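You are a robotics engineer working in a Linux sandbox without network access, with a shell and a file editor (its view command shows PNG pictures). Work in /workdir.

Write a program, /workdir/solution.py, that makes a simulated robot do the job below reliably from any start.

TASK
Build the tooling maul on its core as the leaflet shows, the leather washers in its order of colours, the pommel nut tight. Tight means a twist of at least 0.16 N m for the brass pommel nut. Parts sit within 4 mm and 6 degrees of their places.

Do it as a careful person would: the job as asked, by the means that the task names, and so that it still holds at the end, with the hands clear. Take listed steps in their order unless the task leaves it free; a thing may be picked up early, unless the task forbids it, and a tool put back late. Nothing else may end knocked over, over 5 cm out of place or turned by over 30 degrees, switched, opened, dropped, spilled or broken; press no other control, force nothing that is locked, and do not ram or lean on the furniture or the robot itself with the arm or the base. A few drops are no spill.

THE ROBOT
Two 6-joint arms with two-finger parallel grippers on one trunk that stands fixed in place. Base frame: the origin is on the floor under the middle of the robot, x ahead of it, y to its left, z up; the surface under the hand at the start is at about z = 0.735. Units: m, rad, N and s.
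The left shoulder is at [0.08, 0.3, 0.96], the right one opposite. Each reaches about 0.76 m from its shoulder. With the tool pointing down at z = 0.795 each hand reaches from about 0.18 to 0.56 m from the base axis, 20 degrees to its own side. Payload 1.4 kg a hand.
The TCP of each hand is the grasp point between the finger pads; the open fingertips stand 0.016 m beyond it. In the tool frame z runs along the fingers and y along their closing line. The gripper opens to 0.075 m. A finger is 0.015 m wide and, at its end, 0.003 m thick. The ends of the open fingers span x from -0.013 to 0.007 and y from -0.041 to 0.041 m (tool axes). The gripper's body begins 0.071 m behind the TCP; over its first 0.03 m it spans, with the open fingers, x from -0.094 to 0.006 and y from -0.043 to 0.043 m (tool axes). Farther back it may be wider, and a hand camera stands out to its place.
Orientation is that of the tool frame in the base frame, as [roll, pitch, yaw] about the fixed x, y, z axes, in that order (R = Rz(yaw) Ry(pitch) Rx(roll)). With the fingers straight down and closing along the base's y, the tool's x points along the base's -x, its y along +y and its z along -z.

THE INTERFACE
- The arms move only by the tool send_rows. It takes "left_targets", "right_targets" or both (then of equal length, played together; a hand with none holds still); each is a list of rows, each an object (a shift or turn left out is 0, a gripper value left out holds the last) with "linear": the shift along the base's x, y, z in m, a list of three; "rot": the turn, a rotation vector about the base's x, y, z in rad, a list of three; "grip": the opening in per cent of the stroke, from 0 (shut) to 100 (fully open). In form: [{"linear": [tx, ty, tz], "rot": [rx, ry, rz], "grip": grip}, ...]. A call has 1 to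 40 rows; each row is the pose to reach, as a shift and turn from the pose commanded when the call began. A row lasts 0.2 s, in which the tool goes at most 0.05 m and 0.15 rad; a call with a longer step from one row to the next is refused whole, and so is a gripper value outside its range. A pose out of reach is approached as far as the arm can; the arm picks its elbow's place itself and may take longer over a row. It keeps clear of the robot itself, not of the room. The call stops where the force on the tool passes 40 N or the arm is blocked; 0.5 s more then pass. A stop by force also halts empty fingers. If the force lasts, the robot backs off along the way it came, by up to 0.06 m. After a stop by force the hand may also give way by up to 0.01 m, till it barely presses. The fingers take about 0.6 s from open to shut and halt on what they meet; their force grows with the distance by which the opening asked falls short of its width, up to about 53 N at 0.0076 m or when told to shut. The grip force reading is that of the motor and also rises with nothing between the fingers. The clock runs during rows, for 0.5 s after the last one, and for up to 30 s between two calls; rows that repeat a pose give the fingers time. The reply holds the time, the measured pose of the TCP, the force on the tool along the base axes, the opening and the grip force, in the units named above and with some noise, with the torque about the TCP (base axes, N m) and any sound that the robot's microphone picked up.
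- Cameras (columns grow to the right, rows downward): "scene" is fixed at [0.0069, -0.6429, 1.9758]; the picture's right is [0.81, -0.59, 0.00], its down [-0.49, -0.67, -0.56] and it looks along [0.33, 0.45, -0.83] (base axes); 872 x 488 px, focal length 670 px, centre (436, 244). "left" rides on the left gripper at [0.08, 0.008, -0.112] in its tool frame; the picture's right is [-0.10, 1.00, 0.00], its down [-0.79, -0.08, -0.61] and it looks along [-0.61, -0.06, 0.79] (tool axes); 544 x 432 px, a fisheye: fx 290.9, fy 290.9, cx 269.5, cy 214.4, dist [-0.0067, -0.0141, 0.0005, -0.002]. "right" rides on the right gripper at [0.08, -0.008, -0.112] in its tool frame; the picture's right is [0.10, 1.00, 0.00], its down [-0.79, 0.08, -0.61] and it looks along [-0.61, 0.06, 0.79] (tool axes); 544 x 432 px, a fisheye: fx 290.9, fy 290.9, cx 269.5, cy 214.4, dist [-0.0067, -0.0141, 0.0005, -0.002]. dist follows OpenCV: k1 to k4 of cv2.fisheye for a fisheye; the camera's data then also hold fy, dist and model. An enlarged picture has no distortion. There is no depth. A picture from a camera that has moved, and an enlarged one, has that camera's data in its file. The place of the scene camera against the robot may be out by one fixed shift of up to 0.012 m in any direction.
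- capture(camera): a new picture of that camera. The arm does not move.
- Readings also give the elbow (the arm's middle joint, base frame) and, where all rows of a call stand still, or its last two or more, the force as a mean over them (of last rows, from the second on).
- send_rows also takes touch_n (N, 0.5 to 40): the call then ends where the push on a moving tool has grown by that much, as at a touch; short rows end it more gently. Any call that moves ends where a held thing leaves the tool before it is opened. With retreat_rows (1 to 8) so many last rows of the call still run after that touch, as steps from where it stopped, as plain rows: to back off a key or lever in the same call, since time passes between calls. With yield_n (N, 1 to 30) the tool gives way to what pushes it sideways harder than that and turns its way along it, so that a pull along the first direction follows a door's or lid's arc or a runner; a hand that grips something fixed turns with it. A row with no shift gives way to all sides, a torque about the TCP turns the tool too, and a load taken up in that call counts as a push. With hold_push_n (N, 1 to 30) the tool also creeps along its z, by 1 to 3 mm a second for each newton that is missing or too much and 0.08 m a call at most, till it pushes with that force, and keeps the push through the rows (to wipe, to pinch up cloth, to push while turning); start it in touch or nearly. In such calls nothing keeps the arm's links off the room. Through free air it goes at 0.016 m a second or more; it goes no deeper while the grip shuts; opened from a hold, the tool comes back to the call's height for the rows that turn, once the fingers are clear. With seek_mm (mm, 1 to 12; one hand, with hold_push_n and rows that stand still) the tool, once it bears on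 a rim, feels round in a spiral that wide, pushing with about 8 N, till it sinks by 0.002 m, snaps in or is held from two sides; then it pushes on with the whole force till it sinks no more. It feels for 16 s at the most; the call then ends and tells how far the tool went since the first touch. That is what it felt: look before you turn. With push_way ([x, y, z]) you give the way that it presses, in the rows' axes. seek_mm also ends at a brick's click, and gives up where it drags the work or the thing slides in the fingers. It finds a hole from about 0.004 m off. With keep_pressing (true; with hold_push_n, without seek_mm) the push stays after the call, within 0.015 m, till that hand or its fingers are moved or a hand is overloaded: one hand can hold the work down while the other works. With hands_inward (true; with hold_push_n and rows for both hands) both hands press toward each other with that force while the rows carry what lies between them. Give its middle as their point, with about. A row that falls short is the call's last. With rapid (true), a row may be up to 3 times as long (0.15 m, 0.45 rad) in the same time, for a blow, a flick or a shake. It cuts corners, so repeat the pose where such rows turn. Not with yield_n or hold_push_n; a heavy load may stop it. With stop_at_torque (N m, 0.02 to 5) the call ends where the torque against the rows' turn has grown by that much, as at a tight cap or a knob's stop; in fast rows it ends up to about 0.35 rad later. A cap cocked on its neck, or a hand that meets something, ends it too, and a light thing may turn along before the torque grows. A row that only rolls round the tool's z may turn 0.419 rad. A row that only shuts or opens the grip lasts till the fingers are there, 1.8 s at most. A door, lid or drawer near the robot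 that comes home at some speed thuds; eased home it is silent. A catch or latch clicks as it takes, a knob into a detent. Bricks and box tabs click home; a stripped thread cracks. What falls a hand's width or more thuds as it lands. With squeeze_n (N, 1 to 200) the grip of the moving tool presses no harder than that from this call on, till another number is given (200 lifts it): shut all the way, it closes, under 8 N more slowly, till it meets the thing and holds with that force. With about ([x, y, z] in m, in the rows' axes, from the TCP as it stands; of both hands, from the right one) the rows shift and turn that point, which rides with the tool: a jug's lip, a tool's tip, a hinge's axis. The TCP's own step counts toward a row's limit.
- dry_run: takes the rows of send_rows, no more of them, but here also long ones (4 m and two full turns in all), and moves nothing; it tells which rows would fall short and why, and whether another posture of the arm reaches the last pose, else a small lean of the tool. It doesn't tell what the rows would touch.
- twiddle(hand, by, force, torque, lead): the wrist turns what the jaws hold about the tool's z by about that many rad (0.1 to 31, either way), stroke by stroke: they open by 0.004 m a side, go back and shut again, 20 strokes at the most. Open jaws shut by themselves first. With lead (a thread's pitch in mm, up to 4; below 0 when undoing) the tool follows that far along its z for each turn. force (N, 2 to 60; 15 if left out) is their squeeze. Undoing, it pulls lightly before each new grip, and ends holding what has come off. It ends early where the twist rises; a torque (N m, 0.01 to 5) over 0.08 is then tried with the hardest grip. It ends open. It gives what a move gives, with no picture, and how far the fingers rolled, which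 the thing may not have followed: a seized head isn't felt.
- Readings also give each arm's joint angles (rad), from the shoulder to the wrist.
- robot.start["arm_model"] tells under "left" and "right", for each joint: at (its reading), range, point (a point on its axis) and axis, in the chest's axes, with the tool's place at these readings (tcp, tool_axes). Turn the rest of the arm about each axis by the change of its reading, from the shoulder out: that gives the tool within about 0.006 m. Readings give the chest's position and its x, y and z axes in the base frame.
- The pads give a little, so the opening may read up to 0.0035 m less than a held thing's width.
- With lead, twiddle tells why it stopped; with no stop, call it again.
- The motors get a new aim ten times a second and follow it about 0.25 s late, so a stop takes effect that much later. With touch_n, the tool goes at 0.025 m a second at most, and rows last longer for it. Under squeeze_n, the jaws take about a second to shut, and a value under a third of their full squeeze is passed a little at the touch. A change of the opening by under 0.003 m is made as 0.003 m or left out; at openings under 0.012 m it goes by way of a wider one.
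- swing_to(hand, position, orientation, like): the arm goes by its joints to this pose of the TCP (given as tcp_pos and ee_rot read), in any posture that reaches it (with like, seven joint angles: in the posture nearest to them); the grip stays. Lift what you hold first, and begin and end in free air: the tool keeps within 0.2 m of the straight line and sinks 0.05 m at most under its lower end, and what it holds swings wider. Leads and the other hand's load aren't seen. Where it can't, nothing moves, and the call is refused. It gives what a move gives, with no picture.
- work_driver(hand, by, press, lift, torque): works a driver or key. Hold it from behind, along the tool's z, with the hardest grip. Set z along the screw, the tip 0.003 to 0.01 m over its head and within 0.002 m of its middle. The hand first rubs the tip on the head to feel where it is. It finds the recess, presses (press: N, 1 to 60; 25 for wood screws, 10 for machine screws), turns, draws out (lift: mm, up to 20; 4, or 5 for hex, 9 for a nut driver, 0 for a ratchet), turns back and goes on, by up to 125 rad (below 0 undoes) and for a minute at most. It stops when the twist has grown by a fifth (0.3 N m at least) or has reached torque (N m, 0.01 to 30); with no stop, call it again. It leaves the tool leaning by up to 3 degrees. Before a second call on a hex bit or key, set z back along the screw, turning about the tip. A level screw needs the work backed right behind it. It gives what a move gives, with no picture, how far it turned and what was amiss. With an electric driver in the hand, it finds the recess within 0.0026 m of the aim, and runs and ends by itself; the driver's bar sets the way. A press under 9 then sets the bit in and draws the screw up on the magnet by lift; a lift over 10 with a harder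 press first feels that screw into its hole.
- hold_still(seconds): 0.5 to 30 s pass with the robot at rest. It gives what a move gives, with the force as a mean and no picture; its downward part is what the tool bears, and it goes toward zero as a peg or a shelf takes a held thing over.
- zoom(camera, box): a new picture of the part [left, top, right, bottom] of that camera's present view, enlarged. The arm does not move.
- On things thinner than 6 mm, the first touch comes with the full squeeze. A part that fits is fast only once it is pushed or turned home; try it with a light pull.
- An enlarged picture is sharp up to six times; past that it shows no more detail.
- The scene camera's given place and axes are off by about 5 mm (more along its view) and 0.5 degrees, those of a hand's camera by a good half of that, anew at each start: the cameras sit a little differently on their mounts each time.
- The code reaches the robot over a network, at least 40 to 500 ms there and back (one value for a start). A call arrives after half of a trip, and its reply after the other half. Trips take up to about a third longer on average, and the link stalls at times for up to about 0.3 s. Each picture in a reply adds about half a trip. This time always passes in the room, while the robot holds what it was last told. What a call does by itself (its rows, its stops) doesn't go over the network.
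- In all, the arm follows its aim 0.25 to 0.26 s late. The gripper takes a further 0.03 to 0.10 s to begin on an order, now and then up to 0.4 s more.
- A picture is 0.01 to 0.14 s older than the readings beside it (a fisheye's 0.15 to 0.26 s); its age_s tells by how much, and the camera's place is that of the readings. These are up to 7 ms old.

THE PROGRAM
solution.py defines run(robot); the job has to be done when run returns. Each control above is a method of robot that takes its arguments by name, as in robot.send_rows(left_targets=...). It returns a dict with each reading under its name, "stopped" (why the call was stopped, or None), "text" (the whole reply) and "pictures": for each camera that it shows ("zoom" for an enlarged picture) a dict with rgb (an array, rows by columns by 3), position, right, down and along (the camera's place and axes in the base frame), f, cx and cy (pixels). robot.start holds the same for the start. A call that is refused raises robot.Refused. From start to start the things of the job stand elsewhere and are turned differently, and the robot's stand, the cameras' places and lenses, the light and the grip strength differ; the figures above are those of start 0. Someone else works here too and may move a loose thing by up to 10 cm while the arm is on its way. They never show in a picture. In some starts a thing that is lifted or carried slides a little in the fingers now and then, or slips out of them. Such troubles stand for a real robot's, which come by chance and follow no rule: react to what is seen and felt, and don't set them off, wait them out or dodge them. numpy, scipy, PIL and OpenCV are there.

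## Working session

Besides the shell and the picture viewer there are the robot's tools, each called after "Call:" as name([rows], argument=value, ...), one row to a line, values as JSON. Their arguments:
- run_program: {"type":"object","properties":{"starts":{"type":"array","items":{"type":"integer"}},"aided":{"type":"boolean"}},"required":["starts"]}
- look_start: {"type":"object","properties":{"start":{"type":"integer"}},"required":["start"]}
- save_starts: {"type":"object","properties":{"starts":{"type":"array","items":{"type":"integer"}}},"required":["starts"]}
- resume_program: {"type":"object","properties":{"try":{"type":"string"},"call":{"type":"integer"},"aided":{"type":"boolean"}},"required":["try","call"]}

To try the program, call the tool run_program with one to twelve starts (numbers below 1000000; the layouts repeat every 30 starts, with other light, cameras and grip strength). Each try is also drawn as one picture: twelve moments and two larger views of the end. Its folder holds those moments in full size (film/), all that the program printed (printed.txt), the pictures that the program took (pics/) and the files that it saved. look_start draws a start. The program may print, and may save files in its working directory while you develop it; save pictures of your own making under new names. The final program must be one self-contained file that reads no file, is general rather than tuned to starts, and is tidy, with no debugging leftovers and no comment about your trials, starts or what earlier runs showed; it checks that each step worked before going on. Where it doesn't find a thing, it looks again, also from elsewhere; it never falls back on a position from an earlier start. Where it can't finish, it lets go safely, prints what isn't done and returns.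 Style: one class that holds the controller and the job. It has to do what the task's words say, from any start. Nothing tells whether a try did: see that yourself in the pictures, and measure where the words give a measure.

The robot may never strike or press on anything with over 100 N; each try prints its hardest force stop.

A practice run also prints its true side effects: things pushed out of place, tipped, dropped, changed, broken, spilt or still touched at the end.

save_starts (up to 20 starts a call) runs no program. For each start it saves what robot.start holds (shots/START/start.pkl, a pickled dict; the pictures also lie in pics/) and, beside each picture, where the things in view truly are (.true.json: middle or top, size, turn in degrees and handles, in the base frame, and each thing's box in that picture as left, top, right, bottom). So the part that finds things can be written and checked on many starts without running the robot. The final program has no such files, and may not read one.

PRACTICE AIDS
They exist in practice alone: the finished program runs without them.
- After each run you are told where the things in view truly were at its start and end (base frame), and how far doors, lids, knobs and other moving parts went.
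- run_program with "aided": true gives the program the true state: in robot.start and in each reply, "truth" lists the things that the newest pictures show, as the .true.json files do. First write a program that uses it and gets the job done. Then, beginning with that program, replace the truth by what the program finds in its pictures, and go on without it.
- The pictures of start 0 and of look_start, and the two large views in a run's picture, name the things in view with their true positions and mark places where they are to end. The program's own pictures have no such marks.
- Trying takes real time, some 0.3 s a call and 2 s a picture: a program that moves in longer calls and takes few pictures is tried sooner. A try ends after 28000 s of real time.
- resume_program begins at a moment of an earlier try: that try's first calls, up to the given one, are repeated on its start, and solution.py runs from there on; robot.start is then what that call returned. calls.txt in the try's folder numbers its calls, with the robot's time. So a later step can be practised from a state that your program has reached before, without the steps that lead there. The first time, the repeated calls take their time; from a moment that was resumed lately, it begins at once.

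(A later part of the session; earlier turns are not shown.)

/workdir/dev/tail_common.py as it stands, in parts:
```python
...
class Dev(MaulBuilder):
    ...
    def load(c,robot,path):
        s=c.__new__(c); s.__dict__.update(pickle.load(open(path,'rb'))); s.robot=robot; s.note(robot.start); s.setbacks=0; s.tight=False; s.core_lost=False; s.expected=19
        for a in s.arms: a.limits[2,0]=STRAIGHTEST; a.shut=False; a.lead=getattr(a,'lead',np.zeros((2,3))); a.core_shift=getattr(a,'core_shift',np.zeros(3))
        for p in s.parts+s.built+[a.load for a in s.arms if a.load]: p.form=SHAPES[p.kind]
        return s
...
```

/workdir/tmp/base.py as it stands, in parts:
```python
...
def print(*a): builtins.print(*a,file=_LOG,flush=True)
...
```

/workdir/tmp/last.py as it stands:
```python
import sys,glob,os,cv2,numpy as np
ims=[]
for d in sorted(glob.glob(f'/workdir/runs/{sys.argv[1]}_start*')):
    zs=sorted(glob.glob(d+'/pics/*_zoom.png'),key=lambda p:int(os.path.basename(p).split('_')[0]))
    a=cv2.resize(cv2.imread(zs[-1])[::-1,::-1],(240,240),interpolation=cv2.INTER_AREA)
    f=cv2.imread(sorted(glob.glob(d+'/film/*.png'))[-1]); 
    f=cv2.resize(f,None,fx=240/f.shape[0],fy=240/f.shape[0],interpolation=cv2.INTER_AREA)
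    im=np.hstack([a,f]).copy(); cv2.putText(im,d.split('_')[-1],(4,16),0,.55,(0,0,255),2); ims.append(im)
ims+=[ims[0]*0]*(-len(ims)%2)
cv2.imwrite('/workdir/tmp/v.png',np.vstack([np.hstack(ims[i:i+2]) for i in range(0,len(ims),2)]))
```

Call:
run_program(starts=[135,136,137,139,141,143,144,145,146,147,148,149])

```text
start 135: the program ran to its end; ended at 1501 s after 1093 calls; force stops 0; side effects: none; picture: runs/049_start135/film.png
truly, at the start (base frame, m): cream maul head middle [0.512, 0.223, 0.777], turned -172.0 degrees; brass guard middle [0.379, -0.231, 0.75], turned -87.0 degrees; black leather washer middle [0.445, 0.29, 0.748], turned 132.0 degrees; burgundy leather washer middle [0.525, -0.265, 0.748], turned -109.0 degrees; tan leather washer middle [0.379, 0.298, 0.748], turned -96.0 degrees; tan leather washer middle [0.684, -0.172, 0.748], turned 94.0 degrees; tan leather washer middle [0.394, 0.155, 0.748], turned 60.0 degrees; burgundy leather washer middle [0.363, -0.105, 0.744], turned 5.0 degrees; black leather washer middle [0.521, -0.097, 0.748], turned 26.0 degrees; tan leather washer middle [0.469, 0.034, 0.748], turned -178.0 degrees; tan leather washer middle [0.406, 0.074, 0.748], turned 92.0 degrees; black leather washer middle [0.581, -0.344, 0.748], turned -34.0 degrees; burgundy leather washer middle [0.483, -0.17, 0.748], turned -65.0 degrees; tan leather washer middle [0.634, 0.349, 0.748], turned 50.0 degrees; tan leather washer middle [0.67, -0.305, 0.748], turned 92.0 degrees; tan leather washer middle [0.508, 0.344, 0.748], turned -5.0 degrees
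truly, at the end (base frame, m): cream maul head middle [0.55, 0.007, 0.801], turned 168.0 degrees; brass guard middle [0.55, 0.006, 0.84], turned -67.0 degrees; black leather washer middle [0.551, 0.007, 0.897], turned 103.0 degrees; burgundy leather washer middle [0.55, 0.006, 0.929], turned -90.0 degrees; tan leather washer middle [0.55, 0.007, 0.874], turned -126.0 degrees; tan leather washer middle [0.55, 0.006, 0.913], turned 114.0 degrees; tan leather washer middle [0.55, 0.007, 0.881], turned 54.0 degrees; burgundy leather washer middle [0.55, 0.006, 0.889], turned -57.0 degrees; black leather washer middle [0.55, 0.006, 0.85], turned 34.0 degrees; tan leather washer middle [0.55, 0.006, 0.945], turned -170.0 degrees; tan leather washer middle [0.55, 0.007, 0.866], turned 78.0 degrees; black leather washer middle [0.55, 0.006, 0.921], turned 12.0 degrees; burgundy leather washer middle [0.55, 0.007, 0.858], turned -50.0 degrees; tan leather washer middle [0.55, 0.006, 0.953], turned 15.0 degrees; tan leather washer middle [0.551, 0.007, 0.905], turned 126.0 degrees; tan leather washer middle [0.55, 0.006, 0.937], turned -41.0 degrees
The maul is built and its pommel nut is tight.

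start 136: the program ran to its end; ended at 1700 s after 1018 calls; force stops 0; side effects: none; picture: runs/049_start136/film.png
truly, at the start (base frame, m): cream maul head middle [0.616, 0.03, 0.777], turned 127.0 degrees; brass guard middle [0.56, -0.131, 0.75], turned -179.0 degrees; black leather washer middle [0.622, 0.312, 0.748], turned 45.0 degrees; burgundy leather washer middle [0.396, 0.113, 0.748], turned -4.0 degrees; tan leather washer middle [0.426, 0.385, 0.748], turned 2.0 degrees; tan leather washer middle [0.382, -0.183, 0.748], turned -8.0 degrees; tan leather washer middle [0.373, 0.288, 0.748], turned -111.0 degrees; burgundy leather washer middle [0.452, 0.114, 0.748], turned 174.0 degrees; black leather washer middle [0.501, 0.18, 0.748], turned -113.0 degrees; tan leather washer middle [0.338, 0.365, 0.748], turned 14.0 degrees; tan leather washer middle [0.501, 0.351, 0.748], turned -158.0 degrees; black leather washer middle [0.403, -0.243, 0.748], turned -52.0 degrees; burgundy leather washer middle [0.595, -0.298, 0.748], turned -166.0 degrees; tan leather washer middle [0.34, 0.186, 0.748], turned 177.0 degrees; tan leather washer middle [0.338, 0.047, 0.748], turned 36.0 degrees; tan leather washer middle [0.609, 0.395, 0.748], turned 46.0 degrees
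truly, at the end (base frame, m): cream maul head middle [0.5, 0.056, 0.801], turned 124.0 degrees; brass guard middle [0.5, 0.056, 0.84], turned -151.0 degrees; black leather washer middle [0.5, 0.057, 0.969], turned 13.0 degrees; burgundy leather washer middle [0.5, 0.057, 0.889], turned 1.0 degrees; tan leather washer middle [0.501, 0.057, 0.905], turned -42.0 degrees; tan leather washer middle [0.5, 0.056, 0.937], turned 16.0 degrees; tan leather washer middle [0.5, 0.057, 0.866], turned -143.0 degrees; burgundy leather washer middle [0.501, 0.057, 0.929], turned 173.0 degrees; black leather washer middle [0.501, 0.057, 0.897], turned -128.0 degrees; tan leather washer middle [0.5, 0.057, 0.913], turned -53.0 degrees; tan leather washer middle [0.5, 0.056, 0.945], turned 166.0 degrees; black leather washer middle [0.5, 0.057, 0.85], turned -31.0 degrees; burgundy leather washer middle [0.5, 0.057, 0.961], turned -109.0 degrees; tan leather washer middle [0.5, 0.057, 0.874], turned 172.0 degrees; tan leather washer middle [0.5, 0.057, 0.881], turned 47.0 degrees; tan leather washer middle [0.5, 0.057, 0.953], turned 5.0 degrees
The maul is built and its pommel nut is tight.

start 137: the program ran to its end; ended at 1794 s after 1014 calls; force stops 0; side effects: none; picture: runs/049_start137/film.png
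truly, at the start (base frame, m): cream maul head middle [0.5, 0.228, 0.777], turned -64.0 degrees; brass guard middle [0.625, -0.004, 0.75], turned 96.0 degrees; black leather washer middle [0.441, 0.446, 0.748], turned 104.0 degrees; burgundy leather washer middle [0.455, -0.221, 0.748], turned -111.0 degrees; tan leather washer middle [0.372, 0.277, 0.748], turned -13.0 degrees; tan leather washer middle [0.337, -0.001, 0.748], turned -170.0 degrees; tan leather washer middle [0.53, 0.46, 0.748], turned 119.0 degrees; burgundy leather washer middle [0.327, -0.066, 0.748], turned 179.0 degrees; black leather washer middle [0.566, 0.034, 0.748], turned 165.0 degrees; tan leather washer middle [0.313, 0.251, 0.744], turned 81.0 degrees; tan leather washer middle [0.386, 0.16, 0.748], turned -133.0 degrees; black leather washer middle [0.515, -0.188, 0.748], turned -116.0 degrees; burgundy leather washer middle [0.415, -0.162, 0.748], turned -40.0 degrees; tan leather washer middle [0.625, 0.386, 0.748], turned -97.0 degrees; tan leather washer middle [0.336, -0.149, 0.748], turned 72.0 degrees; tan leather washer middle [0.441, 0.354, 0.748], turned 99.0 degrees
truly, at the end (base frame, m): cream maul head middle [0.5, 0.107, 0.801], turned -90.0 degrees; brass guard middle [0.5, 0.107, 0.84], turned 82.0 degrees; black leather washer middle [0.5, 0.107, 0.85], turned 58.0 degrees; burgundy leather washer middle [0.5, 0.107, 0.961], turned -83.0 degrees; tan leather washer middle [0.5, 0.107, 0.866], turned -34.0 degrees; tan leather washer middle [0.5, 0.108, 0.905], turned -147.0 degrees; tan leather washer middle [0.5, 0.107, 0.937], turned 65.0 degrees; burgundy leather washer middle [0.5, 0.107, 0.858], turned -150.0 degrees; black leather washer middle [0.5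, 0.107, 0.921], turned 132.0 degrees; tan leather washer middle [0.5, 0.107, 0.953], turned 115.0 degrees; tan leather washer middle [0.5, 0.107, 0.881], turned -134.0 degrees; black leather washer middle [0.5, 0.107, 0.969], turned -83.0 degrees; burgundy leather washer middle [0.5, 0.107, 0.889], turned -12.0 degrees; tan leather washer middle [0.5, 0.107, 0.945], turned -136.0 degrees; tan leather washer middle [0.5, 0.107, 0.913], turned 106.0 degrees; tan leather washer middle [0.5, 0.107, 0.874], turned 66.0 degrees
The maul is built and its pommel nut is tight.

start 139: the program ran to its end; ended at 1626 s after 1129 calls; force stops 0; side effects: none; picture: runs/049_start139/film.png
truly, at the start (base frame, m): cream maul head middle [0.587, 0.131, 0.777], turned -33.0 degrees; brass guard middle [0.423, -0.398, 0.75], turned 62.0 degrees; black leather washer middle [0.475, -0.155, 0.748], turned -117.0 degrees; burgundy leather washer middle [0.333, -0.31, 0.748], turned 117.0 degrees; tan leather washer middle [0.37, 0.299, 0.748], turned 162.0 degrees; tan leather washer middle [0.603, -0.065, 0.748], turned 118.0 degrees; tan leather washer middle [0.617, 0.246, 0.748], turned -70.0 degrees; burgundy leather washer middle [0.51, 0.035, 0.748], turned -145.0 degrees; black leather washer middle [0.318, 0.072, 0.745], turned 48.0 degrees; tan leather washer middle [0.427, 0.28, 0.748], turned 25.0 degrees; tan leather washer middle [0.32, 0.148, 0.746], turned 18.0 degrees; black leather washer middle [0.328, -0.189, 0.748], turned -24.0 degrees; burgundy leather washer middle [0.644, -0.127, 0.748], turned 107.0 degrees; tan leather washer middle [0.379, 0.001, 0.748], turned -82.0 degrees; tan leather washer middle [0.322, 0.001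, 0.747], turned -77.0 degrees; tan leather washer middle [0.542, -0.106, 0.748], turned 86.0 degrees
truly, at the end (base frame, m): cream maul head middle [0.501, -0.043, 0.801], turned -54.0 degrees; brass guard middle [0.5, -0.043, 0.84], turned 127.0 degrees; black leather washer middle [0.5, -0.043, 0.921], turned -106.0 degrees; burgundy leather washer middle [0.5, -0.043, 0.889], turned -173.0 degrees; tan leather washer middle [0.501, -0.043, 0.866], turned 119.0 degrees; tan leather washer middle [0.5, -0.042, 0.945], turned 73.0 degrees; tan leather washer middle [0.501, -0.043, 0.881], turned -105.0 degrees; burgundy leather washer middle [0.5, -0.043, 0.961], turned -107.0 degrees; black leather washer middle [0.5, -0.043, 0.969], turned 7.0 degrees; tan leather washer middle [0.5, -0.043, 0.874], turned -12.0 degrees; tan leather washer middle [0.5, -0.043, 0.913], turned -37.0 degrees; black leather washer middle [0.5, -0.043, 0.897], turned -38.0 degrees; burgundy leather washer middle [0.5, -0.043, 0.929], turned 141.0 degrees; tan leather washer middle [0.5, -0.043, 0.905], turned -87.0 degrees; tan leather washer middle [0.5, -0.043, 0.937], turned -127.0 degrees; tan leather washer middle [0.5, -0.043, 0.953], turned 33.0 degrees
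The maul is built and its pommel nut is tight.

start 141: the program ran to its end; ended at 1638 s after 995 calls; force stops 0; side effects: none; picture: runs/049_start141/film.png
truly, at the start (base frame, m): cream maul head middle [0.451, 0.244, 0.777], turned -174.0 degrees; brass guard middle [0.623, -0.118, 0.75], turned 93.0 degrees; black leather washer middle [0.351, 0.098, 0.748], turned -138.0 degrees; burgundy leather washer middle [0.438, -0.259, 0.748], turned 173.0 degrees; tan leather washer middle [0.629, -0.026, 0.748], turned -63.0 degrees; tan leather washer middle [0.473, 0.133, 0.748], turned 123.0 degrees; tan leather washer middle [0.548, -0.062, 0.748], turned 41.0 degrees; burgundy leather washer middle [0.387, -0.324, 0.748], turned -174.0 degrees; black leather washer middle [0.354, 0.293, 0.748], turned -28.0 degrees; tan leather washer middle [0.644, 0.327, 0.748], turned 30.0 degrees; tan leather washer middle [0.562, 0.282, 0.748], turned 127.0 degrees; black leather washer middle [0.358, -0.149, 0.748], turned 64.0 degrees; burgundy leather washer middle [0.581, 0.047, 0.748], turned -106.0 degrees; tan leather washer middle [0.433, 0.332, 0.748], turned -138.0 degrees; tan leather washer middle [0.443, -0.329, 0.748], turned -178.0 degrees; tan leather washer middle [0.534, 0.38, 0.747], turned -109.0 degrees
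truly, at the end (base frame, m): cream maul head middle [0.5, 0.007, 0.801], turned 163.0 degrees; brass guard middle [0.5, 0.007, 0.84], turned 113.0 degrees; black leather washer middle [0.5, 0.007, 0.897], turned -146.0 degrees; burgundy leather washer middle [0.5, 0.007, 0.889], turned -166.0 degrees; tan leather washer middle [0.5, 0.007, 0.913], turned -52.0 degrees; tan leather washer middle [0.5, 0.007, 0.881], turned 114.0 degrees; tan leather washer middle [0.501, 0.007, 0.945], turned 14.0 degrees; burgundy leather washer middle [0.501, 0.007, 0.858], turned -143.0 degrees; black leather washer middle [0.5, 0.007, 0.921], turned -55.0 degrees; tan leather washer middle [0.5, 0.007, 0.937], turned -10.0 degrees; tan leather washer middle [0.5, 0.007, 0.905], turned 97.0 degrees; black leather washer middle [0.5, 0.007, 0.85], turned 74.0 degrees; burgundy leather washer middle [0.5, 0.007, 0.961], turned -54.0 degrees; tan leather washer middle [0.5, 0.007, 0.866], turned -175.0 degrees; tan leather washer middle [0.5, 0.007, 0.874], turned -137.0 degrees; tan leather washer middle [0.5, 0.007, 0.953], turned 151.0 degrees
The maul is built and its pommel nut is tight.

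start 143: the program ran to its end; ended at 1631 s after 1040 calls; force stops 0; side effects: none; picture: runs/049_start143/film.png
truly, at the start (base frame, m): cream maul head middle [0.564, 0.23, 0.777], turned -91.0 degrees; brass guard middle [0.487, 0.165, 0.75], turned 19.0 degrees; black leather washer middle [0.581, 0.091, 0.748], turned -144.0 degrees; burgundy leather washer middle [0.328, -0.214, 0.748], turned -60.0 degrees; tan leather washer middle [0.339, 0.258, 0.748], turned -49.0 degrees; tan leather washer middle [0.43, -0.131, 0.748], turned 25.0 degrees; tan leather washer middle [0.345, 0.326, 0.748], turned -34.0 degrees; burgundy leather washer middle [0.646, -0.098, 0.748], turned -134.0 degrees; black leather washer middle [0.622, 0.154, 0.748], turned 23.0 degrees; tan leather washer middle [0.551, 0.395, 0.748], turned 17.0 degrees; tan leather washer middle [0.416, 0.347, 0.748], turned -64.0 degrees; black leather washer middle [0.409, 0.047, 0.748], turned 61.0 degrees; burgundy leather washer middle [0.321, -0.101, 0.746], turned -38.0 degrees; tan leather washer middle [0.574, 0.324, 0.748], turned 167.0 degrees; tan leather washer middle [0.336, 0.013, 0.748], turned -13.0 degrees; tan leather washer middle [0.409, 0.412, 0.748], turned 161.0 degrees
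truly, at the end (base frame, m): cream maul head middle [0.5, 0.057, 0.801], turned -112.0 degrees; brass guard middle [0.5, 0.057, 0.84], turned 6.0 degrees; black leather washer middle [0.5, 0.058, 0.969], turned -101.0 degrees; burgundy leather washer middle [0.5, 0.058, 0.858], turned -81.0 degrees; tan leather washer middle [0.5, 0.057, 0.937], turned -53.0 degrees; tan leather washer middle [0.5, 0.057, 0.881], turned 38.0 degrees; tan leather washer middle [0.5, 0.057, 0.905], turned -99.0 degrees; burgundy leather washer middle [0.5, 0.057, 0.961], turned -97.0 degrees; black leather washer middle [0.5, 0.057, 0.897], turned 7.0 degrees; tan leather washer middle [0.5, 0.057, 0.945], turned -9.0 degrees; tan leather washer middle [0.5, 0.057, 0.866], turned -100.0 degrees; black leather washer middle [0.5, 0.057, 0.85], turned 77.0 degrees; burgundy leather washer middle [0.5, 0.057, 0.929], turned -75.0 degrees; tan leather washer middle [0.5, 0.057, 0.953], turned 126.0 degrees; tan leather washer middle [0.5, 0.057, 0.874], turned -10.0 degrees; tan leather washer middle [0.5, 0.058, 0.913], turned 103.0 degrees
The maul is built and its pommel nut is tight.

start 144: the program ran to its end; ended at 1752 s after 1018 calls; force stops 0; side effects: none; picture: runs/049_start144/film.png
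truly, at the start (base frame, m): cream maul head middle [0.461, 0.167, 0.777], turned 61.0 degrees; brass guard middle [0.504, 0.057, 0.75], turned -45.0 degrees; black leather washer middle [0.551, 0.285, 0.748], turned -6.0 degrees; burgundy leather washer middle [0.346, 0.015, 0.748], turned 73.0 degrees; tan leather washer middle [0.576, 0.019, 0.748], turned 61.0 degrees; tan leather washer middle [0.359, -0.31, 0.748], turned -124.0 degrees; tan leather washer middle [0.491, 0.257, 0.745], turned 99.0 degrees; burgundy leather washer middle [0.349, -0.199, 0.748], turned -39.0 degrees; black leather washer middle [0.608, -0.061, 0.748], turned -135.0 degrees; tan leather washer middle [0.761, 0.164, 0.748], turned -16.0 degrees; tan leather washer middle [0.715, 0.025, 0.748], turned 89.0 degrees; black leather washer middle [0.26, -0.295, 0.748], turned 26.0 degrees; burgundy leather washer middle [0.349, -0.105, 0.748], turned -157.0 degrees; tan leather washer middle [0.551, 0.162, 0.748], turned -149.0 degrees; tan leather washer middle [0.181, -0.054, 0.745], turned 75.0 degrees; tan leather washer middle [0.689, 0.234, 0.748], turned 168.0 degrees
truly, at the end (base frame, m): cream maul head middle [0.465, -0.031, 0.801], turned 42.0 degrees; brass guard middle [0.464, -0.03, 0.84], turned -102.0 degrees; black leather washer middle [0.465, -0.03, 0.85], turned -42.0 degrees; burgundy leather washer middle [0.465, -0.03, 0.929], turned 74.0 degrees; tan leather washer middle [0.465, -0.03, 0.881], turned 52.0 degrees; tan leather washer middle [0.464, -0.03, 0.866], turned -78.0 degrees; tan leather washer middle [0.465, -0.031, 0.913], turned 53.0 degrees; burgundy leather washer middle [0.465, -0.031, 0.858], turned -33.0 degrees; black leather washer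 middle [0.465, -0.031, 0.921], turned -129.0 degrees; tan leather washer middle [0.465, -0.03, 0.945], turned -43.0 degrees; tan leather washer middle [0.465, -0.03, 0.937], turned 74.0 degrees; black leather washer middle [0.465, -0.03, 0.969], turned 130.0 degrees; burgundy leather washer middle [0.465, -0.03, 0.889], turned -161.0 degrees; tan leather washer middle [0.465, -0.03, 0.874], turned -171.0 degrees; tan leather washer middle [0.465, -0.031, 0.953], turned 125.0 degrees; tan leather washer middle [0.465, -0.03, 0.905], turned 136.0 degrees
The maul is built and its pommel nut is tight.

start 145: the program ran to its end; ended at 1420 s after 1044 calls; force stops 0; side effects: none; picture: runs/049_start145/film.png
truly, at the start (base frame, m): cream maul head middle [0.601, 0.172, 0.777], turned -95.0 degrees; brass guard middle [0.449, 0.175, 0.75], turned -177.0 degrees; black leather washer middle [0.489, 0.368, 0.748], turned -158.0 degrees; burgundy leather washer middle [0.338, 0.002, 0.748], turned 169.0 degrees; tan leather washer middle [0.634, 0.354, 0.748], turned 98.0 degrees; tan leather washer middle [0.316, 0.071, 0.745], turned -91.0 degrees; tan leather washer middle [0.601, 0.108, 0.748], turned 86.0 degrees; burgundy leather washer middle [0.546, -0.228, 0.748], turned -83.0 degrees; black leather washer middle [0.347, 0.273, 0.748], turned -68.0 degrees; tan leather washer middle [0.556, 0.241, 0.748], turned -15.0 degrees; tan leather washer middle [0.573, 0.049, 0.748], turned -14.0 degrees; black leather washer middle [0.41, -0.225, 0.748], turned 60.0 degrees; burgundy leather washer middle [0.468, -0.143, 0.748], turned -4.0 degrees; tan leather washer middle [0.397, 0.362, 0.748], turned -3.0 degrees; tan leather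 washer middle [0.313, -0.08, 0.744], turned -122.0 degrees; tan leather washer middle [0.314, 0.203, 0.744], turned 24.0 degrees
truly, at the end (base frame, m): cream maul head middle [0.5, 0.057, 0.801], turned -102.0 degrees; brass guard middle [0.5, 0.057, 0.84], turned -179.0 degrees; black leather washer middle [0.5, 0.057, 0.969], turned 176.0 degrees; burgundy leather washer middle [0.5, 0.057, 0.889], turned -174.0 degrees; tan leather washer middle [0.5, 0.057, 0.905], turned 63.0 degrees; tan leather washer middle [0.5, 0.057, 0.913], turned -122.0 degrees; tan leather washer middle [0.5, 0.057, 0.937], turned 84.0 degrees; burgundy leather washer middle [0.5, 0.057, 0.961], turned -54.0 degrees; black leather washer middle [0.5, 0.057, 0.921], turned -73.0 degrees; tan leather washer middle [0.5, 0.057, 0.874], turned -38.0 degrees; tan leather washer middle [0.5, 0.057, 0.953], turned -30.0 degrees; black leather washer middle [0.5, 0.057, 0.85], turned 86.0 degrees; burgundy leather washer middle [0.5, 0.057, 0.929], turned -5.0 degrees; tan leather washer middle [0.5, 0.057, 0.866], turned -55.0 degrees; tan leather washer middle [0.5, 0.057, 0.881], turned -88.0 degrees; tan leather washer middle [0.5, 0.057, 0.945], turned -13.0 degrees
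The maul is built and its pommel nut is tight.

start 146: the program ran to its end; ended at 1831 s after 1019 calls; force stops 0; side effects: none; picture: runs/049_start146/film.png
truly, at the start (base frame, m): cream maul head middle [0.566, 0.132, 0.777], turned 173.0 degrees; brass guard middle [0.332, -0.147, 0.75], turned -28.0 degrees; black leather washer middle [0.507, 0.239, 0.748], turned 95.0 degrees; burgundy leather washer middle [0.623, -0.203, 0.748], turned 82.0 degrees; tan leather washer middle [0.352, 0.133, 0.748], turned -46.0 degrees; tan leather washer middle [0.388, -0.286, 0.748], turned 40.0 degrees; tan leather washer middle [0.633, 0.224, 0.748], turned -94.0 degrees; burgundy leather washer middle [0.418, -0.215, 0.748], turned -151.0 degrees; black leather washer middle [0.423, -0.009, 0.748], turned -54.0 degrees; tan leather washer middle [0.634, 0.3, 0.748], turned 92.0 degrees; tan leather washer middle [0.639, 0.11, 0.748], turned -92.0 degrees; black leather washer middle [0.56, -0.283, 0.748], turned -24.0 degrees; burgundy leather washer middle [0.59, -0.083, 0.748], turned 25.0 degrees; tan leather washer middle [0.399, 0.374, 0.748], turned 21.0 degrees; tan leather washer middle [0.331, 0.062, 0.748], turned -161.0 degrees; tan leather washer middle [0.457, 0.255, 0.748], turned 98.0 degrees
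truly, at the end (base frame, m): cream maul head middle [0.5, 0.057, 0.801], turned 166.0 degrees; brass guard middle [0.5, 0.057, 0.84], turned -27.0 degrees; black leather washer middle [0.5, 0.057, 0.897], turned 90.0 degrees; burgundy leather washer middle [0.5, 0.057, 0.929], turned 107.0 degrees; tan leather washer middle [0.5, 0.057, 0.866], turned -50.0 degrees; tan leather washer middle [0.5, 0.057, 0.905], turned 88.0 degrees; tan leather washer middle [0.5, 0.057, 0.945], turned -116.0 degrees; burgundy leather washer middle [0.5, 0.057, 0.858], turned -123.0 degrees; black leather washer middle [0.5, 0.057, 0.921], turned -56.0 degrees; tan leather washer middle [0.5, 0.057, 0.937], turned 64.0 degrees; tan leather washer middle [0.5, 0.057, 0.953], turned -96.0 degrees; black leather washer middle [0.499, 0.057, 0.969], turned 18.0 degrees; burgundy leather washer middle [0.5, 0.057, 0.961], turned 44.0 degrees; tan leather washer middle [0.5, 0.057, 0.913], turned -11.0 degrees; tan leather washer middle [0.5, 0.057, 0.881], turned -134.0 degrees; tan leather washer middle [0.5, 0.057, 0.874], turned 44.0 degrees
The maul is built and its pommel nut is tight.

start 147: the program ran to its end; ended at 1727 s after 1012 calls; force stops 0; side effects: none; picture: runs/049_start147/film.png
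truly, at the start (base frame, m): cream maul head middle [0.53, 0.372, 0.777], turned -79.0 degrees; brass guard middle [0.603, -0.051, 0.75], turned 87.0 degrees; black leather washer middle [0.593, 0.045, 0.748], turned -51.0 degrees; burgundy leather washer middle [0.414, -0.066, 0.748], turned -103.0 degrees; tan leather washer middle [0.346, 0.484, 0.748], turned -52.0 degrees; tan leather washer middle [0.444, -0.181, 0.748], turned 48.0 degrees; tan leather washer middle [0.65, 0.232, 0.748], turned 97.0 degrees; burgundy leather washer middle [0.542, 0.227, 0.748], turned 6.0 degrees; black leather washer middle [0.44, 0.044, 0.748], turned -51.0 degrees; tan leather washer middle [0.337, 0.296, 0.748], turned -156.0 degrees; tan leather washer middle [0.571, 0.14, 0.748], turned -177.0 degrees; black leather washer middle [0.515, -0.099, 0.748], turned -136.0 degrees; burgundy leather washer middle [0.55, -0.164, 0.748], turned -105.0 degrees; tan leather washer middle [0.639, 0.337, 0.748], turned 169.0 degrees; tan leather washer middle [0.511, -0.006, 0.748], turned -28.0 degrees; tan leather washer middle [0.472, 0.472, 0.748], turned 136.0 degrees
truly, at the end (base frame, m): cream maul head middle [0.5, 0.157, 0.801], turned -104.0 degrees; brass guard middle [0.5, 0.157, 0.84], turned 101.0 degrees; black leather washer middle [0.5, 0.157, 0.969], turned -38.0 degrees; burgundy leather washer middle [0.5, 0.157, 0.889], turned -64.0 degrees; tan leather washer middle [0.5, 0.157, 0.866], turned -102.0 degrees; tan leather washer middle [0.5, 0.157, 0.937], turned 83.0 degrees; tan leather washer middle [0.5, 0.157, 0.945], turned 95.0 degrees; burgundy leather washer middle [0.5, 0.157, 0.961], turned 49.0 degrees; black leather washer middle [0.501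, 0.157, 0.85], turned -43.0 degrees; tan leather washer middle [0.5, 0.157, 0.913], turned -131.0 degrees; tan leather washer middle [0.5, 0.157, 0.953], turned 162.0 degrees; black leather washer middle [0.5, 0.157, 0.921], turned -113.0 degrees; burgundy leather washer middle [0.5, 0.157, 0.929], turned -86.0 degrees; tan leather washer middle [0.5, 0.157, 0.905], turned 145.0 degrees; tan leather washer middle [0.5, 0.157, 0.881], turned -11.0 degrees; tan leather washer middle [0.501, 0.157, 0.874], turned 95.0 degrees
The maul is built and its pommel nut is tight.

start 148: the program ran to its end; ended at 1495 s after 1022 calls; force stops 0; side effects: none; picture: runs/049_start148/film.png
truly, at the start (base frame, m): cream maul head middle [0.623, 0.0, 0.777], turned 3.0 degrees; brass guard middle [0.339, -0.292, 0.75], turned 109.0 degrees; black leather washer middle [0.446, 0.253, 0.748], turned 160.0 degrees; burgundy leather washer middle [0.535, -0.343, 0.748], turned 32.0 degrees; tan leather washer middle [0.44, 0.149, 0.748], turned 128.0 degrees; tan leather washer middle [0.617, 0.069, 0.748], turned 11.0 degrees; tan leather washer middle [0.338, 0.06, 0.748], turned 66.0 degrees; burgundy leather washer middle [0.531, -0.114, 0.748], turned -176.0 degrees; black leather washer middle [0.449, 0.312, 0.748], turned -154.0 degrees; tan leather washer middle [0.56, -0.028, 0.748], turned 77.0 degrees; tan leather washer middle [0.646, 0.168, 0.748], turned -122.0 degrees; black leather washer middle [0.343, -0.032, 0.748], turned 0.0 degrees; burgundy leather washer middle [0.473, -0.168, 0.748], turned 41.0 degrees; tan leather washer middle [0.316, 0.237, 0.745], turned 110.0 degrees; tan leather washer middle [0.645, -0.101, 0.748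], turned -146.0 degrees; tan leather washer middle [0.413, 0.039, 0.748], turned 21.0 degrees
truly, at the end (base frame, m): cream maul head middle [0.5, 0.007, 0.801], turned 13.0 degrees; brass guard middle [0.5, 0.007, 0.84], turned 168.0 degrees; black leather washer middle [0.5, 0.007, 0.921], turned 121.0 degrees; burgundy leather washer middle [0.5, 0.007, 0.961], turned 78.0 degrees; tan leather washer middle [0.5, 0.007, 0.866], turned 104.0 degrees; tan leather washer middle [0.5, 0.007, 0.905], turned -4.0 degrees; tan leather washer middle [0.5, 0.007, 0.881], turned 47.0 degrees; burgundy leather washer middle [0.5, 0.007, 0.929], turned -171.0 degrees; black leather washer middle [0.501, 0.007, 0.969], turned 167.0 degrees; tan leather washer middle [0.501, 0.007, 0.953], turned 54.0 degrees; tan leather washer middle [0.5, 0.007, 0.913], turned -149.0 degrees; black leather washer middle [0.5, 0.008, 0.897], turned -13.0 degrees; burgundy leather washer middle [0.5, 0.007, 0.889], turned 55.0 degrees; tan leather washer middle [0.5, 0.007, 0.937], turned 69.0 degrees; tan leather washer middle [0.5, 0.007, 0.945], turned -124.0 degrees; tan leather washer middle [0.5, 0.007, 0.874], turned 22.0 degrees
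The maul is built and its pommel nut is tight.

start 149: the program ran to its end; ended at 1938 s after 1012 calls; force stops 0; side effects: none; picture: runs/049_start149/film.png
truly, at the start (base frame, m): cream maul head middle [0.518, 0.244, 0.777], turned -179.0 degrees; brass guard middle [0.396, -0.124, 0.75], turned 81.0 degrees; black leather washer middle [0.348, 0.334, 0.748], turned 121.0 degrees; burgundy leather washer middle [0.455, -0.216, 0.748], turned -79.0 degrees; tan leather washer middle [0.401, 0.256, 0.748], turned 46.0 degrees; tan leather washer middle [0.364, -0.054, 0.748], turned -150.0 degrees; tan leather washer middle [0.606, 0.026, 0.748], turned 129.0 degrees; burgundy leather washer middle [0.521, -0.218, 0.748], turned 93.0 degrees; black leather washer middle [0.407, 0.119, 0.748], turned 152.0 degrees; tan leather washer middle [0.598, 0.323, 0.748], turned 53.0 degrees; tan leather washer middle [0.62, 0.218, 0.748], turned 170.0 degrees; black leather washer middle [0.469, -0.285, 0.748], turned 67.0 degrees; burgundy leather washer middle [0.543, -0.308, 0.748], turned -129.0 degrees; tan leather washer middle [0.535, 0.41, 0.748], turned -177.0 degrees; tan leather washer middle [0.577, 0.154, 0.748], turned 57.0 degrees; tan leather washer middle [0.33, 0.11, 0.748], turned -29.0 degrees
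truly, at the end (base frame, m): cream maul head middle [0.5, 0.057, 0.801], turned 172.0 degrees; brass guard middle [0.5, 0.057, 0.84], turned 95.0 degrees; black leather washer middle [0.5, 0.057, 0.897], turned 69.0 degrees; burgundy leather washer middle [0.5, 0.057, 0.889], turned -49.0 degrees; tan leather washer middle [0.5, 0.057, 0.866], turned 27.0 degrees; tan leather washer middle [0.5, 0.057, 0.881], turned -148.0 degrees; tan leather washer middle [0.5, 0.057, 0.953], turned 130.0 degrees; burgundy leather washer middle [0.5, 0.057, 0.929], turned 124.0 degrees; black leather washer middle [0.5, 0.057, 0.85], turned 153.0 degrees; tan leather washer middle [0.5, 0.057, 0.945], turned -4.0 degrees; tan leather washer middle [0.5, 0.057, 0.913], turned 151.0 degrees; black leather washer middle [0.5, 0.057, 0.921], turned 110.0 degrees; burgundy leather washer middle [0.5, 0.057, 0.961], turned -56.0 degrees; tan leather washer middle [0.5, 0.057, 0.937], turned 141.0 degrees; tan leather washer middle [0.5, 0.057, 0.905], turned 42.0 degrees; tan leather washer middle [0.5, 0.057, 0.874], turned -3.0 degrees
The maul is built and its pommel nut is tight.
```

```bash
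cd /workdir; cp solution.py tmp/final_049.py; ls runs/049_start135; cat runs/049_start*/calls.txt | cut -d' ' -f4- | sort | uniq -c | sort -rn | head; python3 tmp/last.py 049
```

```text
calls.txt
film
film.png
pics
printed.txt
solution.py
   5713 zoom
   5293 send_rows
    986 hold_still
    424 capture
```

View /workdir/tmp/v.png

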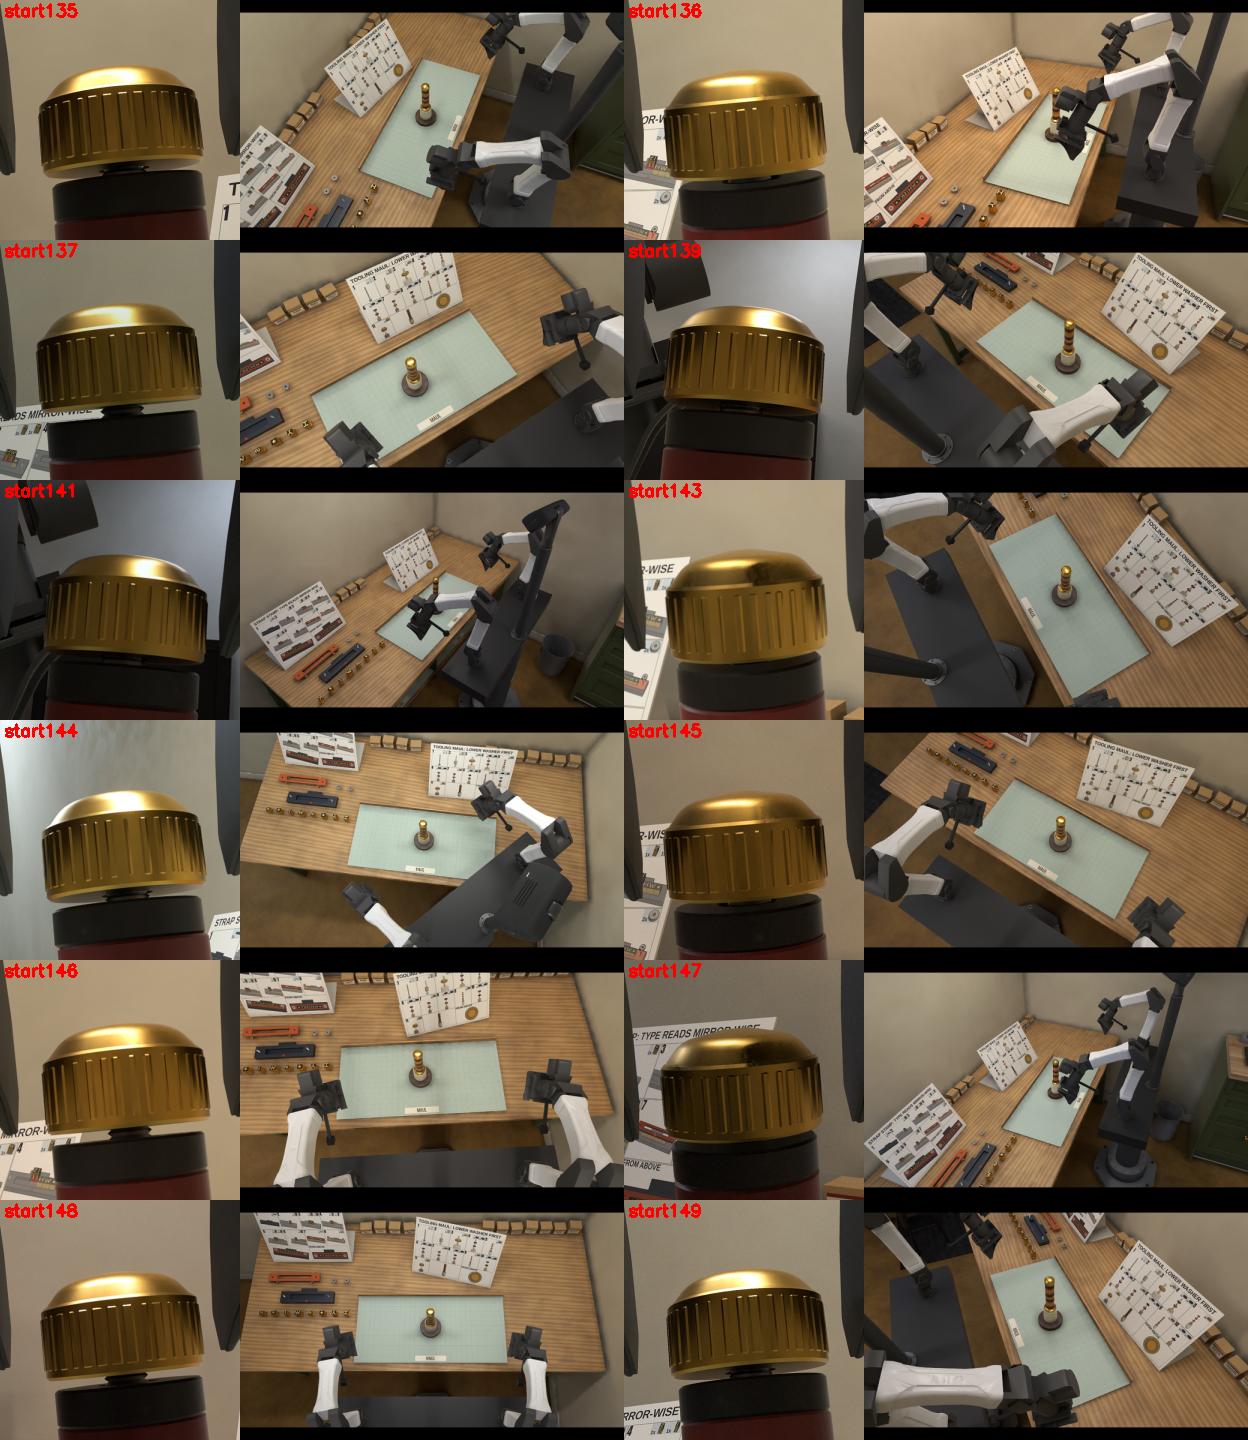

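```bash
cd /workdir; cat > tmp/seq.py <<'E'
import sys,glob,re,itertools
for d in sorted(glob.glob(f'/workdir/runs/{sys.argv[1]}_start*')):
    L=[l.split() for l in open(d+'/calls.txt') if l[0].isdigit()]
    s=''.join(dict(zoom='z',send_rows='s',hold_still='h',capture='C')[l[3]] for l in L)
    caps=[i for i,c in enumerate(s) if c=='C']
    print(d.split('_')[-1],len(caps),end=': ')
    for k,(a,b) in enumerate(zip(caps,caps[1:]+[len(s)])):
        if k<13: continue
        seg=re.sub('^Cz*','',s[a:b]); 
        print(f"{seg.count('z')}",end=' ')
    print()
E
python3 tmp/seq.py 049; python3 tmp/seq.py 046 | grep -E "13[234]|127|124"
```

```text
start135 37: 1 10 8 8 8 8 9 9 2 0 1 8 9 9 9 9 10 10 9 10 11 3 9 31 
start136 35: 1 8 8 9 2 1 9 8 8 9 8 8 9 9 9 9 9 9 10 9 9 28 
start137 34: 1 9 8 9 8 9 8 8 8 10 8 9 9 9 9 10 9 9 4 9 28 
start139 36: 1 8 8 8 8 8 8 9 8 8 10 10 9 12 3 10 2 1 10 10 9 9 28 
start141 33: 1 9 8 9 9 9 9 8 8 8 9 9 9 11 10 9 9 10 10 29 
start143 36: 1 9 9 8 8 8 8 8 8 8 9 9 9 4 0 1 9 10 9 9 9 9 29 
start144 36: 2 1 8 8 9 9 8 8 8 9 9 11 9 9 3 9 3 9 3 9 9 9 27 
start145 37: 1 8 8 10 9 8 8 9 9 8 10 9 9 2 0 1 9 9 9 3 9 9 10 27 
start146 35: 1 9 8 8 9 10 2 1 9 8 9 8 10 9 9 10 9 9 9 9 10 28 
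start147 34: 1 9 8 8 8 9 8 10 10 8 9 9 9 10 9 9 3 9 10 9 28 
start148 36: 1 0 1 9 9 8 8 9 10 9 8 9 9 9 9 9 9 9 3 9 9 9 29 
start149 35: 1 9 9 10 8 8 8 8 9 8 9 9 10 9 9 9 10 9 9 3 1 27 
start124 36: 1 9 8 8 2 0 1 8 10 9 9 8 9 9 9 9 9 9 10 9 10 9 29 
start127 37: 1 1 9 8 8 9 8 8 8 3 0 1 8 8 9 9 10 9 9 10 9 11 9 28 
start132 36: 1 8 8 9 8 9 5 0 1 8 8 9 9 9 9 10 9 9 9 9 10 9 27 
start133 36: 1 3 0 1 9 8 8 8 9 8 9 8 8 10 9 10 9 9 10 10 9 10 29 
start134 35: 1 8 9 8 9 8 8 8 9 10 8 9 10 10 9 3 1 9 9 10 9 28 
```

```bash
cd /workdir; cat > tmp/seq2.py <<'E'
import sys,glob,re,os,cv2,numpy as np
rows=[]
for d in sorted(glob.glob(f'/workdir/runs/{sys.argv[1]}_start*')):
    L=[l.split() for l in open(d+'/calls.txt') if l[0].isdigit()]
    s=''.join(dict(zoom='z',send_rows='s',hold_still='h',capture='C')[l[3]] for l in L)
    P=sorted(glob.glob(d+'/pics/*.png'),key=lambda p:int(os.path.basename(p).split('_')[0]))
    shots=[i for i,c in enumerate(s) if c in 'zC']; P=P[len(P)-len(shots):]; pic=dict(zip(shots,P))
    assert all(('zoom' in pic[i])==(s[i]=='z') for i in shots)
    caps=[i for i,c in enumerate(s) if c=='C']
    for k,(a,b) in enumerate(zip(caps,caps[1:]+[len(s)])):
        if k<13: continue
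        seg=re.sub('^Cz*','',s[a:b]); n=seg.count('z')
        if 2<=n<=6 or (n==1 and k==13 and 0):
            print(d.split('_')[-1],k-13,'calls',L[a][0],L[b][0],seg)
            zs=[a-1]+[i for i in range(b-len(seg),b) if s[i]=='z']
            ims=[cv2.resize(cv2.imread(pic[i])[::-1,::-1],(130,130),interpolation=cv2.INTER_AREA) for i in zs]; ims+=[ims[0]*0]*(5-len(ims))
            im=np.hstack(ims[:5]).copy(); cv2.putText(im,d.split('start')[-1]+f' {k-13}',(4,16),0,.55,(0,0,255),2); rows.append(im)
rows+=[rows[0]*0]*(-len(rows)%2)
cv2.imwrite('/workdir/tmp/v.png',np.vstack([np.hstack(rows[i:i+2]) for i in range(0,len(rows),2)]))
E
python3 tmp/seq2.py 046 | grep -E "13[234]|127|124"; echo; python3 tmp/seq2.py 049
```

```text
start124 4 calls 385 403 szsssshsshzssssh
start127 9 calls 515 537 szszssssshsshzssssh
start132 6 calls 445 465 sszszsszssszshzsh
start133 1 calls 297 314 ssszszssszssssh
start134 15 calls 753 769 szszsszssssh

start135 8 calls 520 539 sszsssshsshzssssh
start135 21 calls 883 901 szssszshsshz
start136 4 calls 387 405 sszsssshsshzssssh
start137 18 calls 817 838 szszsszshssssshsshz
start139 14 calls 727 750 ssssszsszsssshsshhz
start139 16 calls 785 805 sszsssshsshzssssh
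start143 13 calls 645 671 sszszsszssssshsshzssssh
start144 0 calls 294 314 sszsssshsshzssssh
start144 14 calls 680 695 sszssszshssshz
start144 16 calls 722 740 ssszssszshssshz
start144 18 calls 768 786 sszssszshsshz
start145 13 calls 649 668 szsssshsshzssssh
start145 19 calls 796 812 sszssszshsshz
start146 6 calls 447 464 szsssshsshzssssh
start147 16 calls 752 767 szssszshsshz
start148 18 calls 765 780 sszssszshsshz
start149 19 calls 825 843 ssszszssszssssh
```

View /workdir/tmp/v.png

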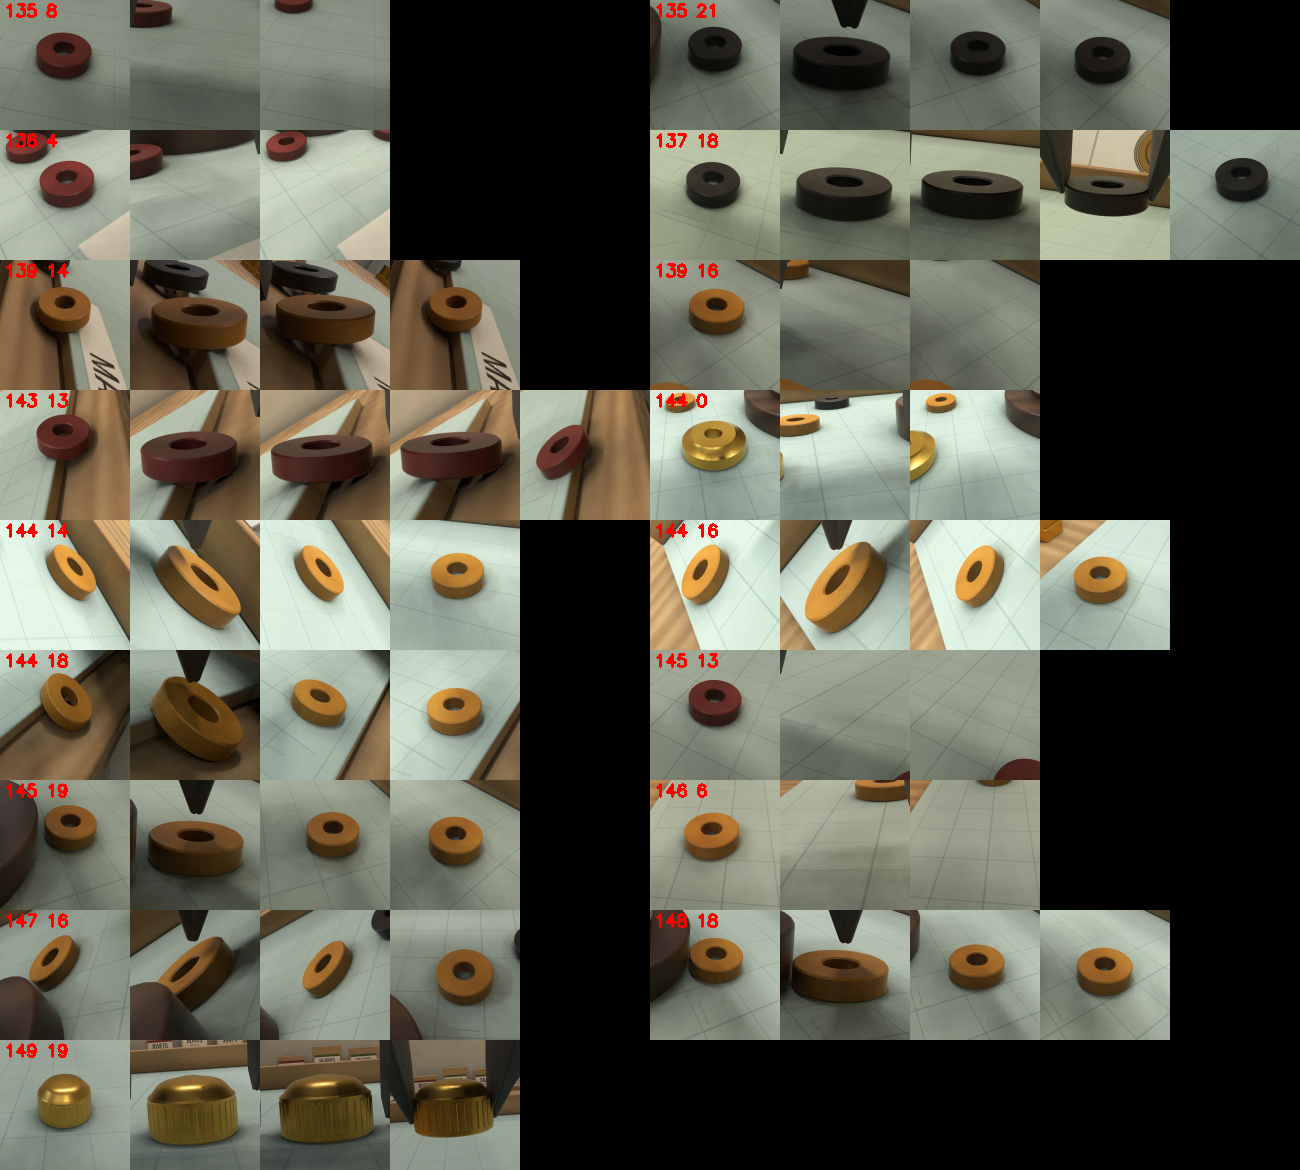

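```bash
cd /workdir; cat > tmp/seq3.py <<'E'
import sys,glob,re,os,cv2,numpy as np
rows=[]
for d in sorted(glob.glob(f'/workdir/runs/049_start*')):
    L=[l.split() for l in open(d+'/calls.txt') if l[0].isdigit()]
    s=''.join(dict(zoom='z',send_rows='s',hold_still='h',capture='C')[l[3]] for l in L)
    P=sorted(glob.glob(d+'/pics/*.png'),key=lambda p:int(os.path.basename(p).split('_')[0]))
    shots=[i for i,c in enumerate(s) if c in 'zC']; P=P[len(P)-len(shots):]; pic=dict(zip(shots,P))
    caps=[i for i,c in enumerate(s) if c=='C']; ims=[]
    for a,b in zip(caps,caps[1:]):
        seg=re.sub('^Cz*','',s[a:b]); zs=[i for i in range(b-len(seg),b) if s[i]=='z']
        if len(zs)>=7: ims.append(cv2.resize(cv2.imread(pic[zs[-2]])[::-1,::-1],(66,66),interpolation=cv2.INTER_AREA))
    print(d[-3:],len(ims),end='; '); ims+=[ims[0]*0]*(18-len(ims))
    im=np.hstack(ims[:18]).copy(); cv2.putText(im,d[-3:],(2,14),0,.5,(0,0,255),2); rows.append(im)
    if d.endswith('149'):
        a,b,c=caps[-3:]; idx=[a-1,max(i for i in range(a,b) if s[i]=='z'),b,c-1]; idx+=[min(i for i in range(c,len(s)) if s[i]=='z' and s[i-1]=='s')]
        extra=np.hstack([cv2.resize(cv2.imread(pic[i])[::-1,::-1],(237,200),interpolation=cv2.INTER_AREA) for i in idx])
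        import json; print([(L[i][0],np.round(json.load(open(pic[i][:-3]+'json'))['position'],2).tolist()) for i in idx])
cv2.imwrite('/workdir/tmp/v.png',np.vstack(rows+[np.pad(extra,((0,0),(0,3),(0,0)))]))
E
python3 tmp/seq3.py; cmp solution.py runs/049_start135/solution.py && echo same file; grep -nE '#' solution.py | cut -c1-150
```

```text
135 18; 136 18; 137 18; 139 18; 141 18; 143 18; 144 18; 145 18; 146 18; 147 18; 148 18; 149 18; [('824', [0.28, 0.33, 0.84]), ('837', [0.29, 0.33, 0.81]), ('843', [0.23, 0.31, 1.03]), ('866', [0.41, 0.25, 0.83]), ('874', [0.42, 0.24, 0.78])]
same file
20:MAT_DEPTH = 0.335  # from its front edge to the rail, with a margin
21:PLINTH_FRONT, PLINTH_TOP = 0.172, 0.857  # of the plate that carries the arms
22:JOINTS = [0, 1, 3, 4, 5, 6]  # those of the seven readings that move
25:HAND_LENGTH = 0.19  # from the wrist to the tool
26:MOST_SETBACKS = 9  # in a row, on one step
27:BENT = 0.88  # with the elbow straighter than this, an arm lags and misreads forces
28:STRAIN = 0.12  # so much straighter still is borne without need
29:STRAIGHTEST = 0.42  # beyond this the arm cannot hold its pose
36:# log R/G and log G/B of each part's top where its colour is deepest; a sheen pales it
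58:FLANGE_TOP, CORE_TOP = 0.0241, 0.2455  # over the mat
60:NUT_MOUTH = 0.005  # how far the nut goes over the tip before its thread takes
62:NUT_GAP = 0.0015  # between its rim and the top washer when it is home
63:CORE_RADII = np.array([(-19, 6), (-16, 4.8), (-2, 4.8), (0, 3.8)]).T * 1e-3  # by height from the tip
64:SAG = 0.0027  # how much farther out and higher the core seems to an arm that reaches for it
66:# The outer edge of a finger as its hand's camera sees it: x, distance from the pad, z.
70:# Balls that fill a finger (x, distance from the pad, z, radius) and the rest of a hand (x, y, z, radius).
78:# Per kind of part: the point of the pads (x, z) that goes on its axis, and that point's height over its foot;
79:# the tool's best tilt, the squeeze (N), the opening for taking it, and how far back the hand stands to see it whole.
85:TWIST = 0.28  # N m; well over the 0.16 that is asked, as the reading holds the joints' friction too
87:# What to look for in a wide picture: the shapes, the height and radii of their rims, and how many at most.
94:# Poses of the left hand for looking over the mat (x, y, z, yaw, tilt); the right hand mirrors them.
605:    # ---- arms
687:    # ---- keeping clear
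792:    # ---- pictures
891:    # ---- survey
1022:    # ---- picking up
1262:    # ---- putting on the core
1377:    # ---- the nut
1447:    # ---- the job
```

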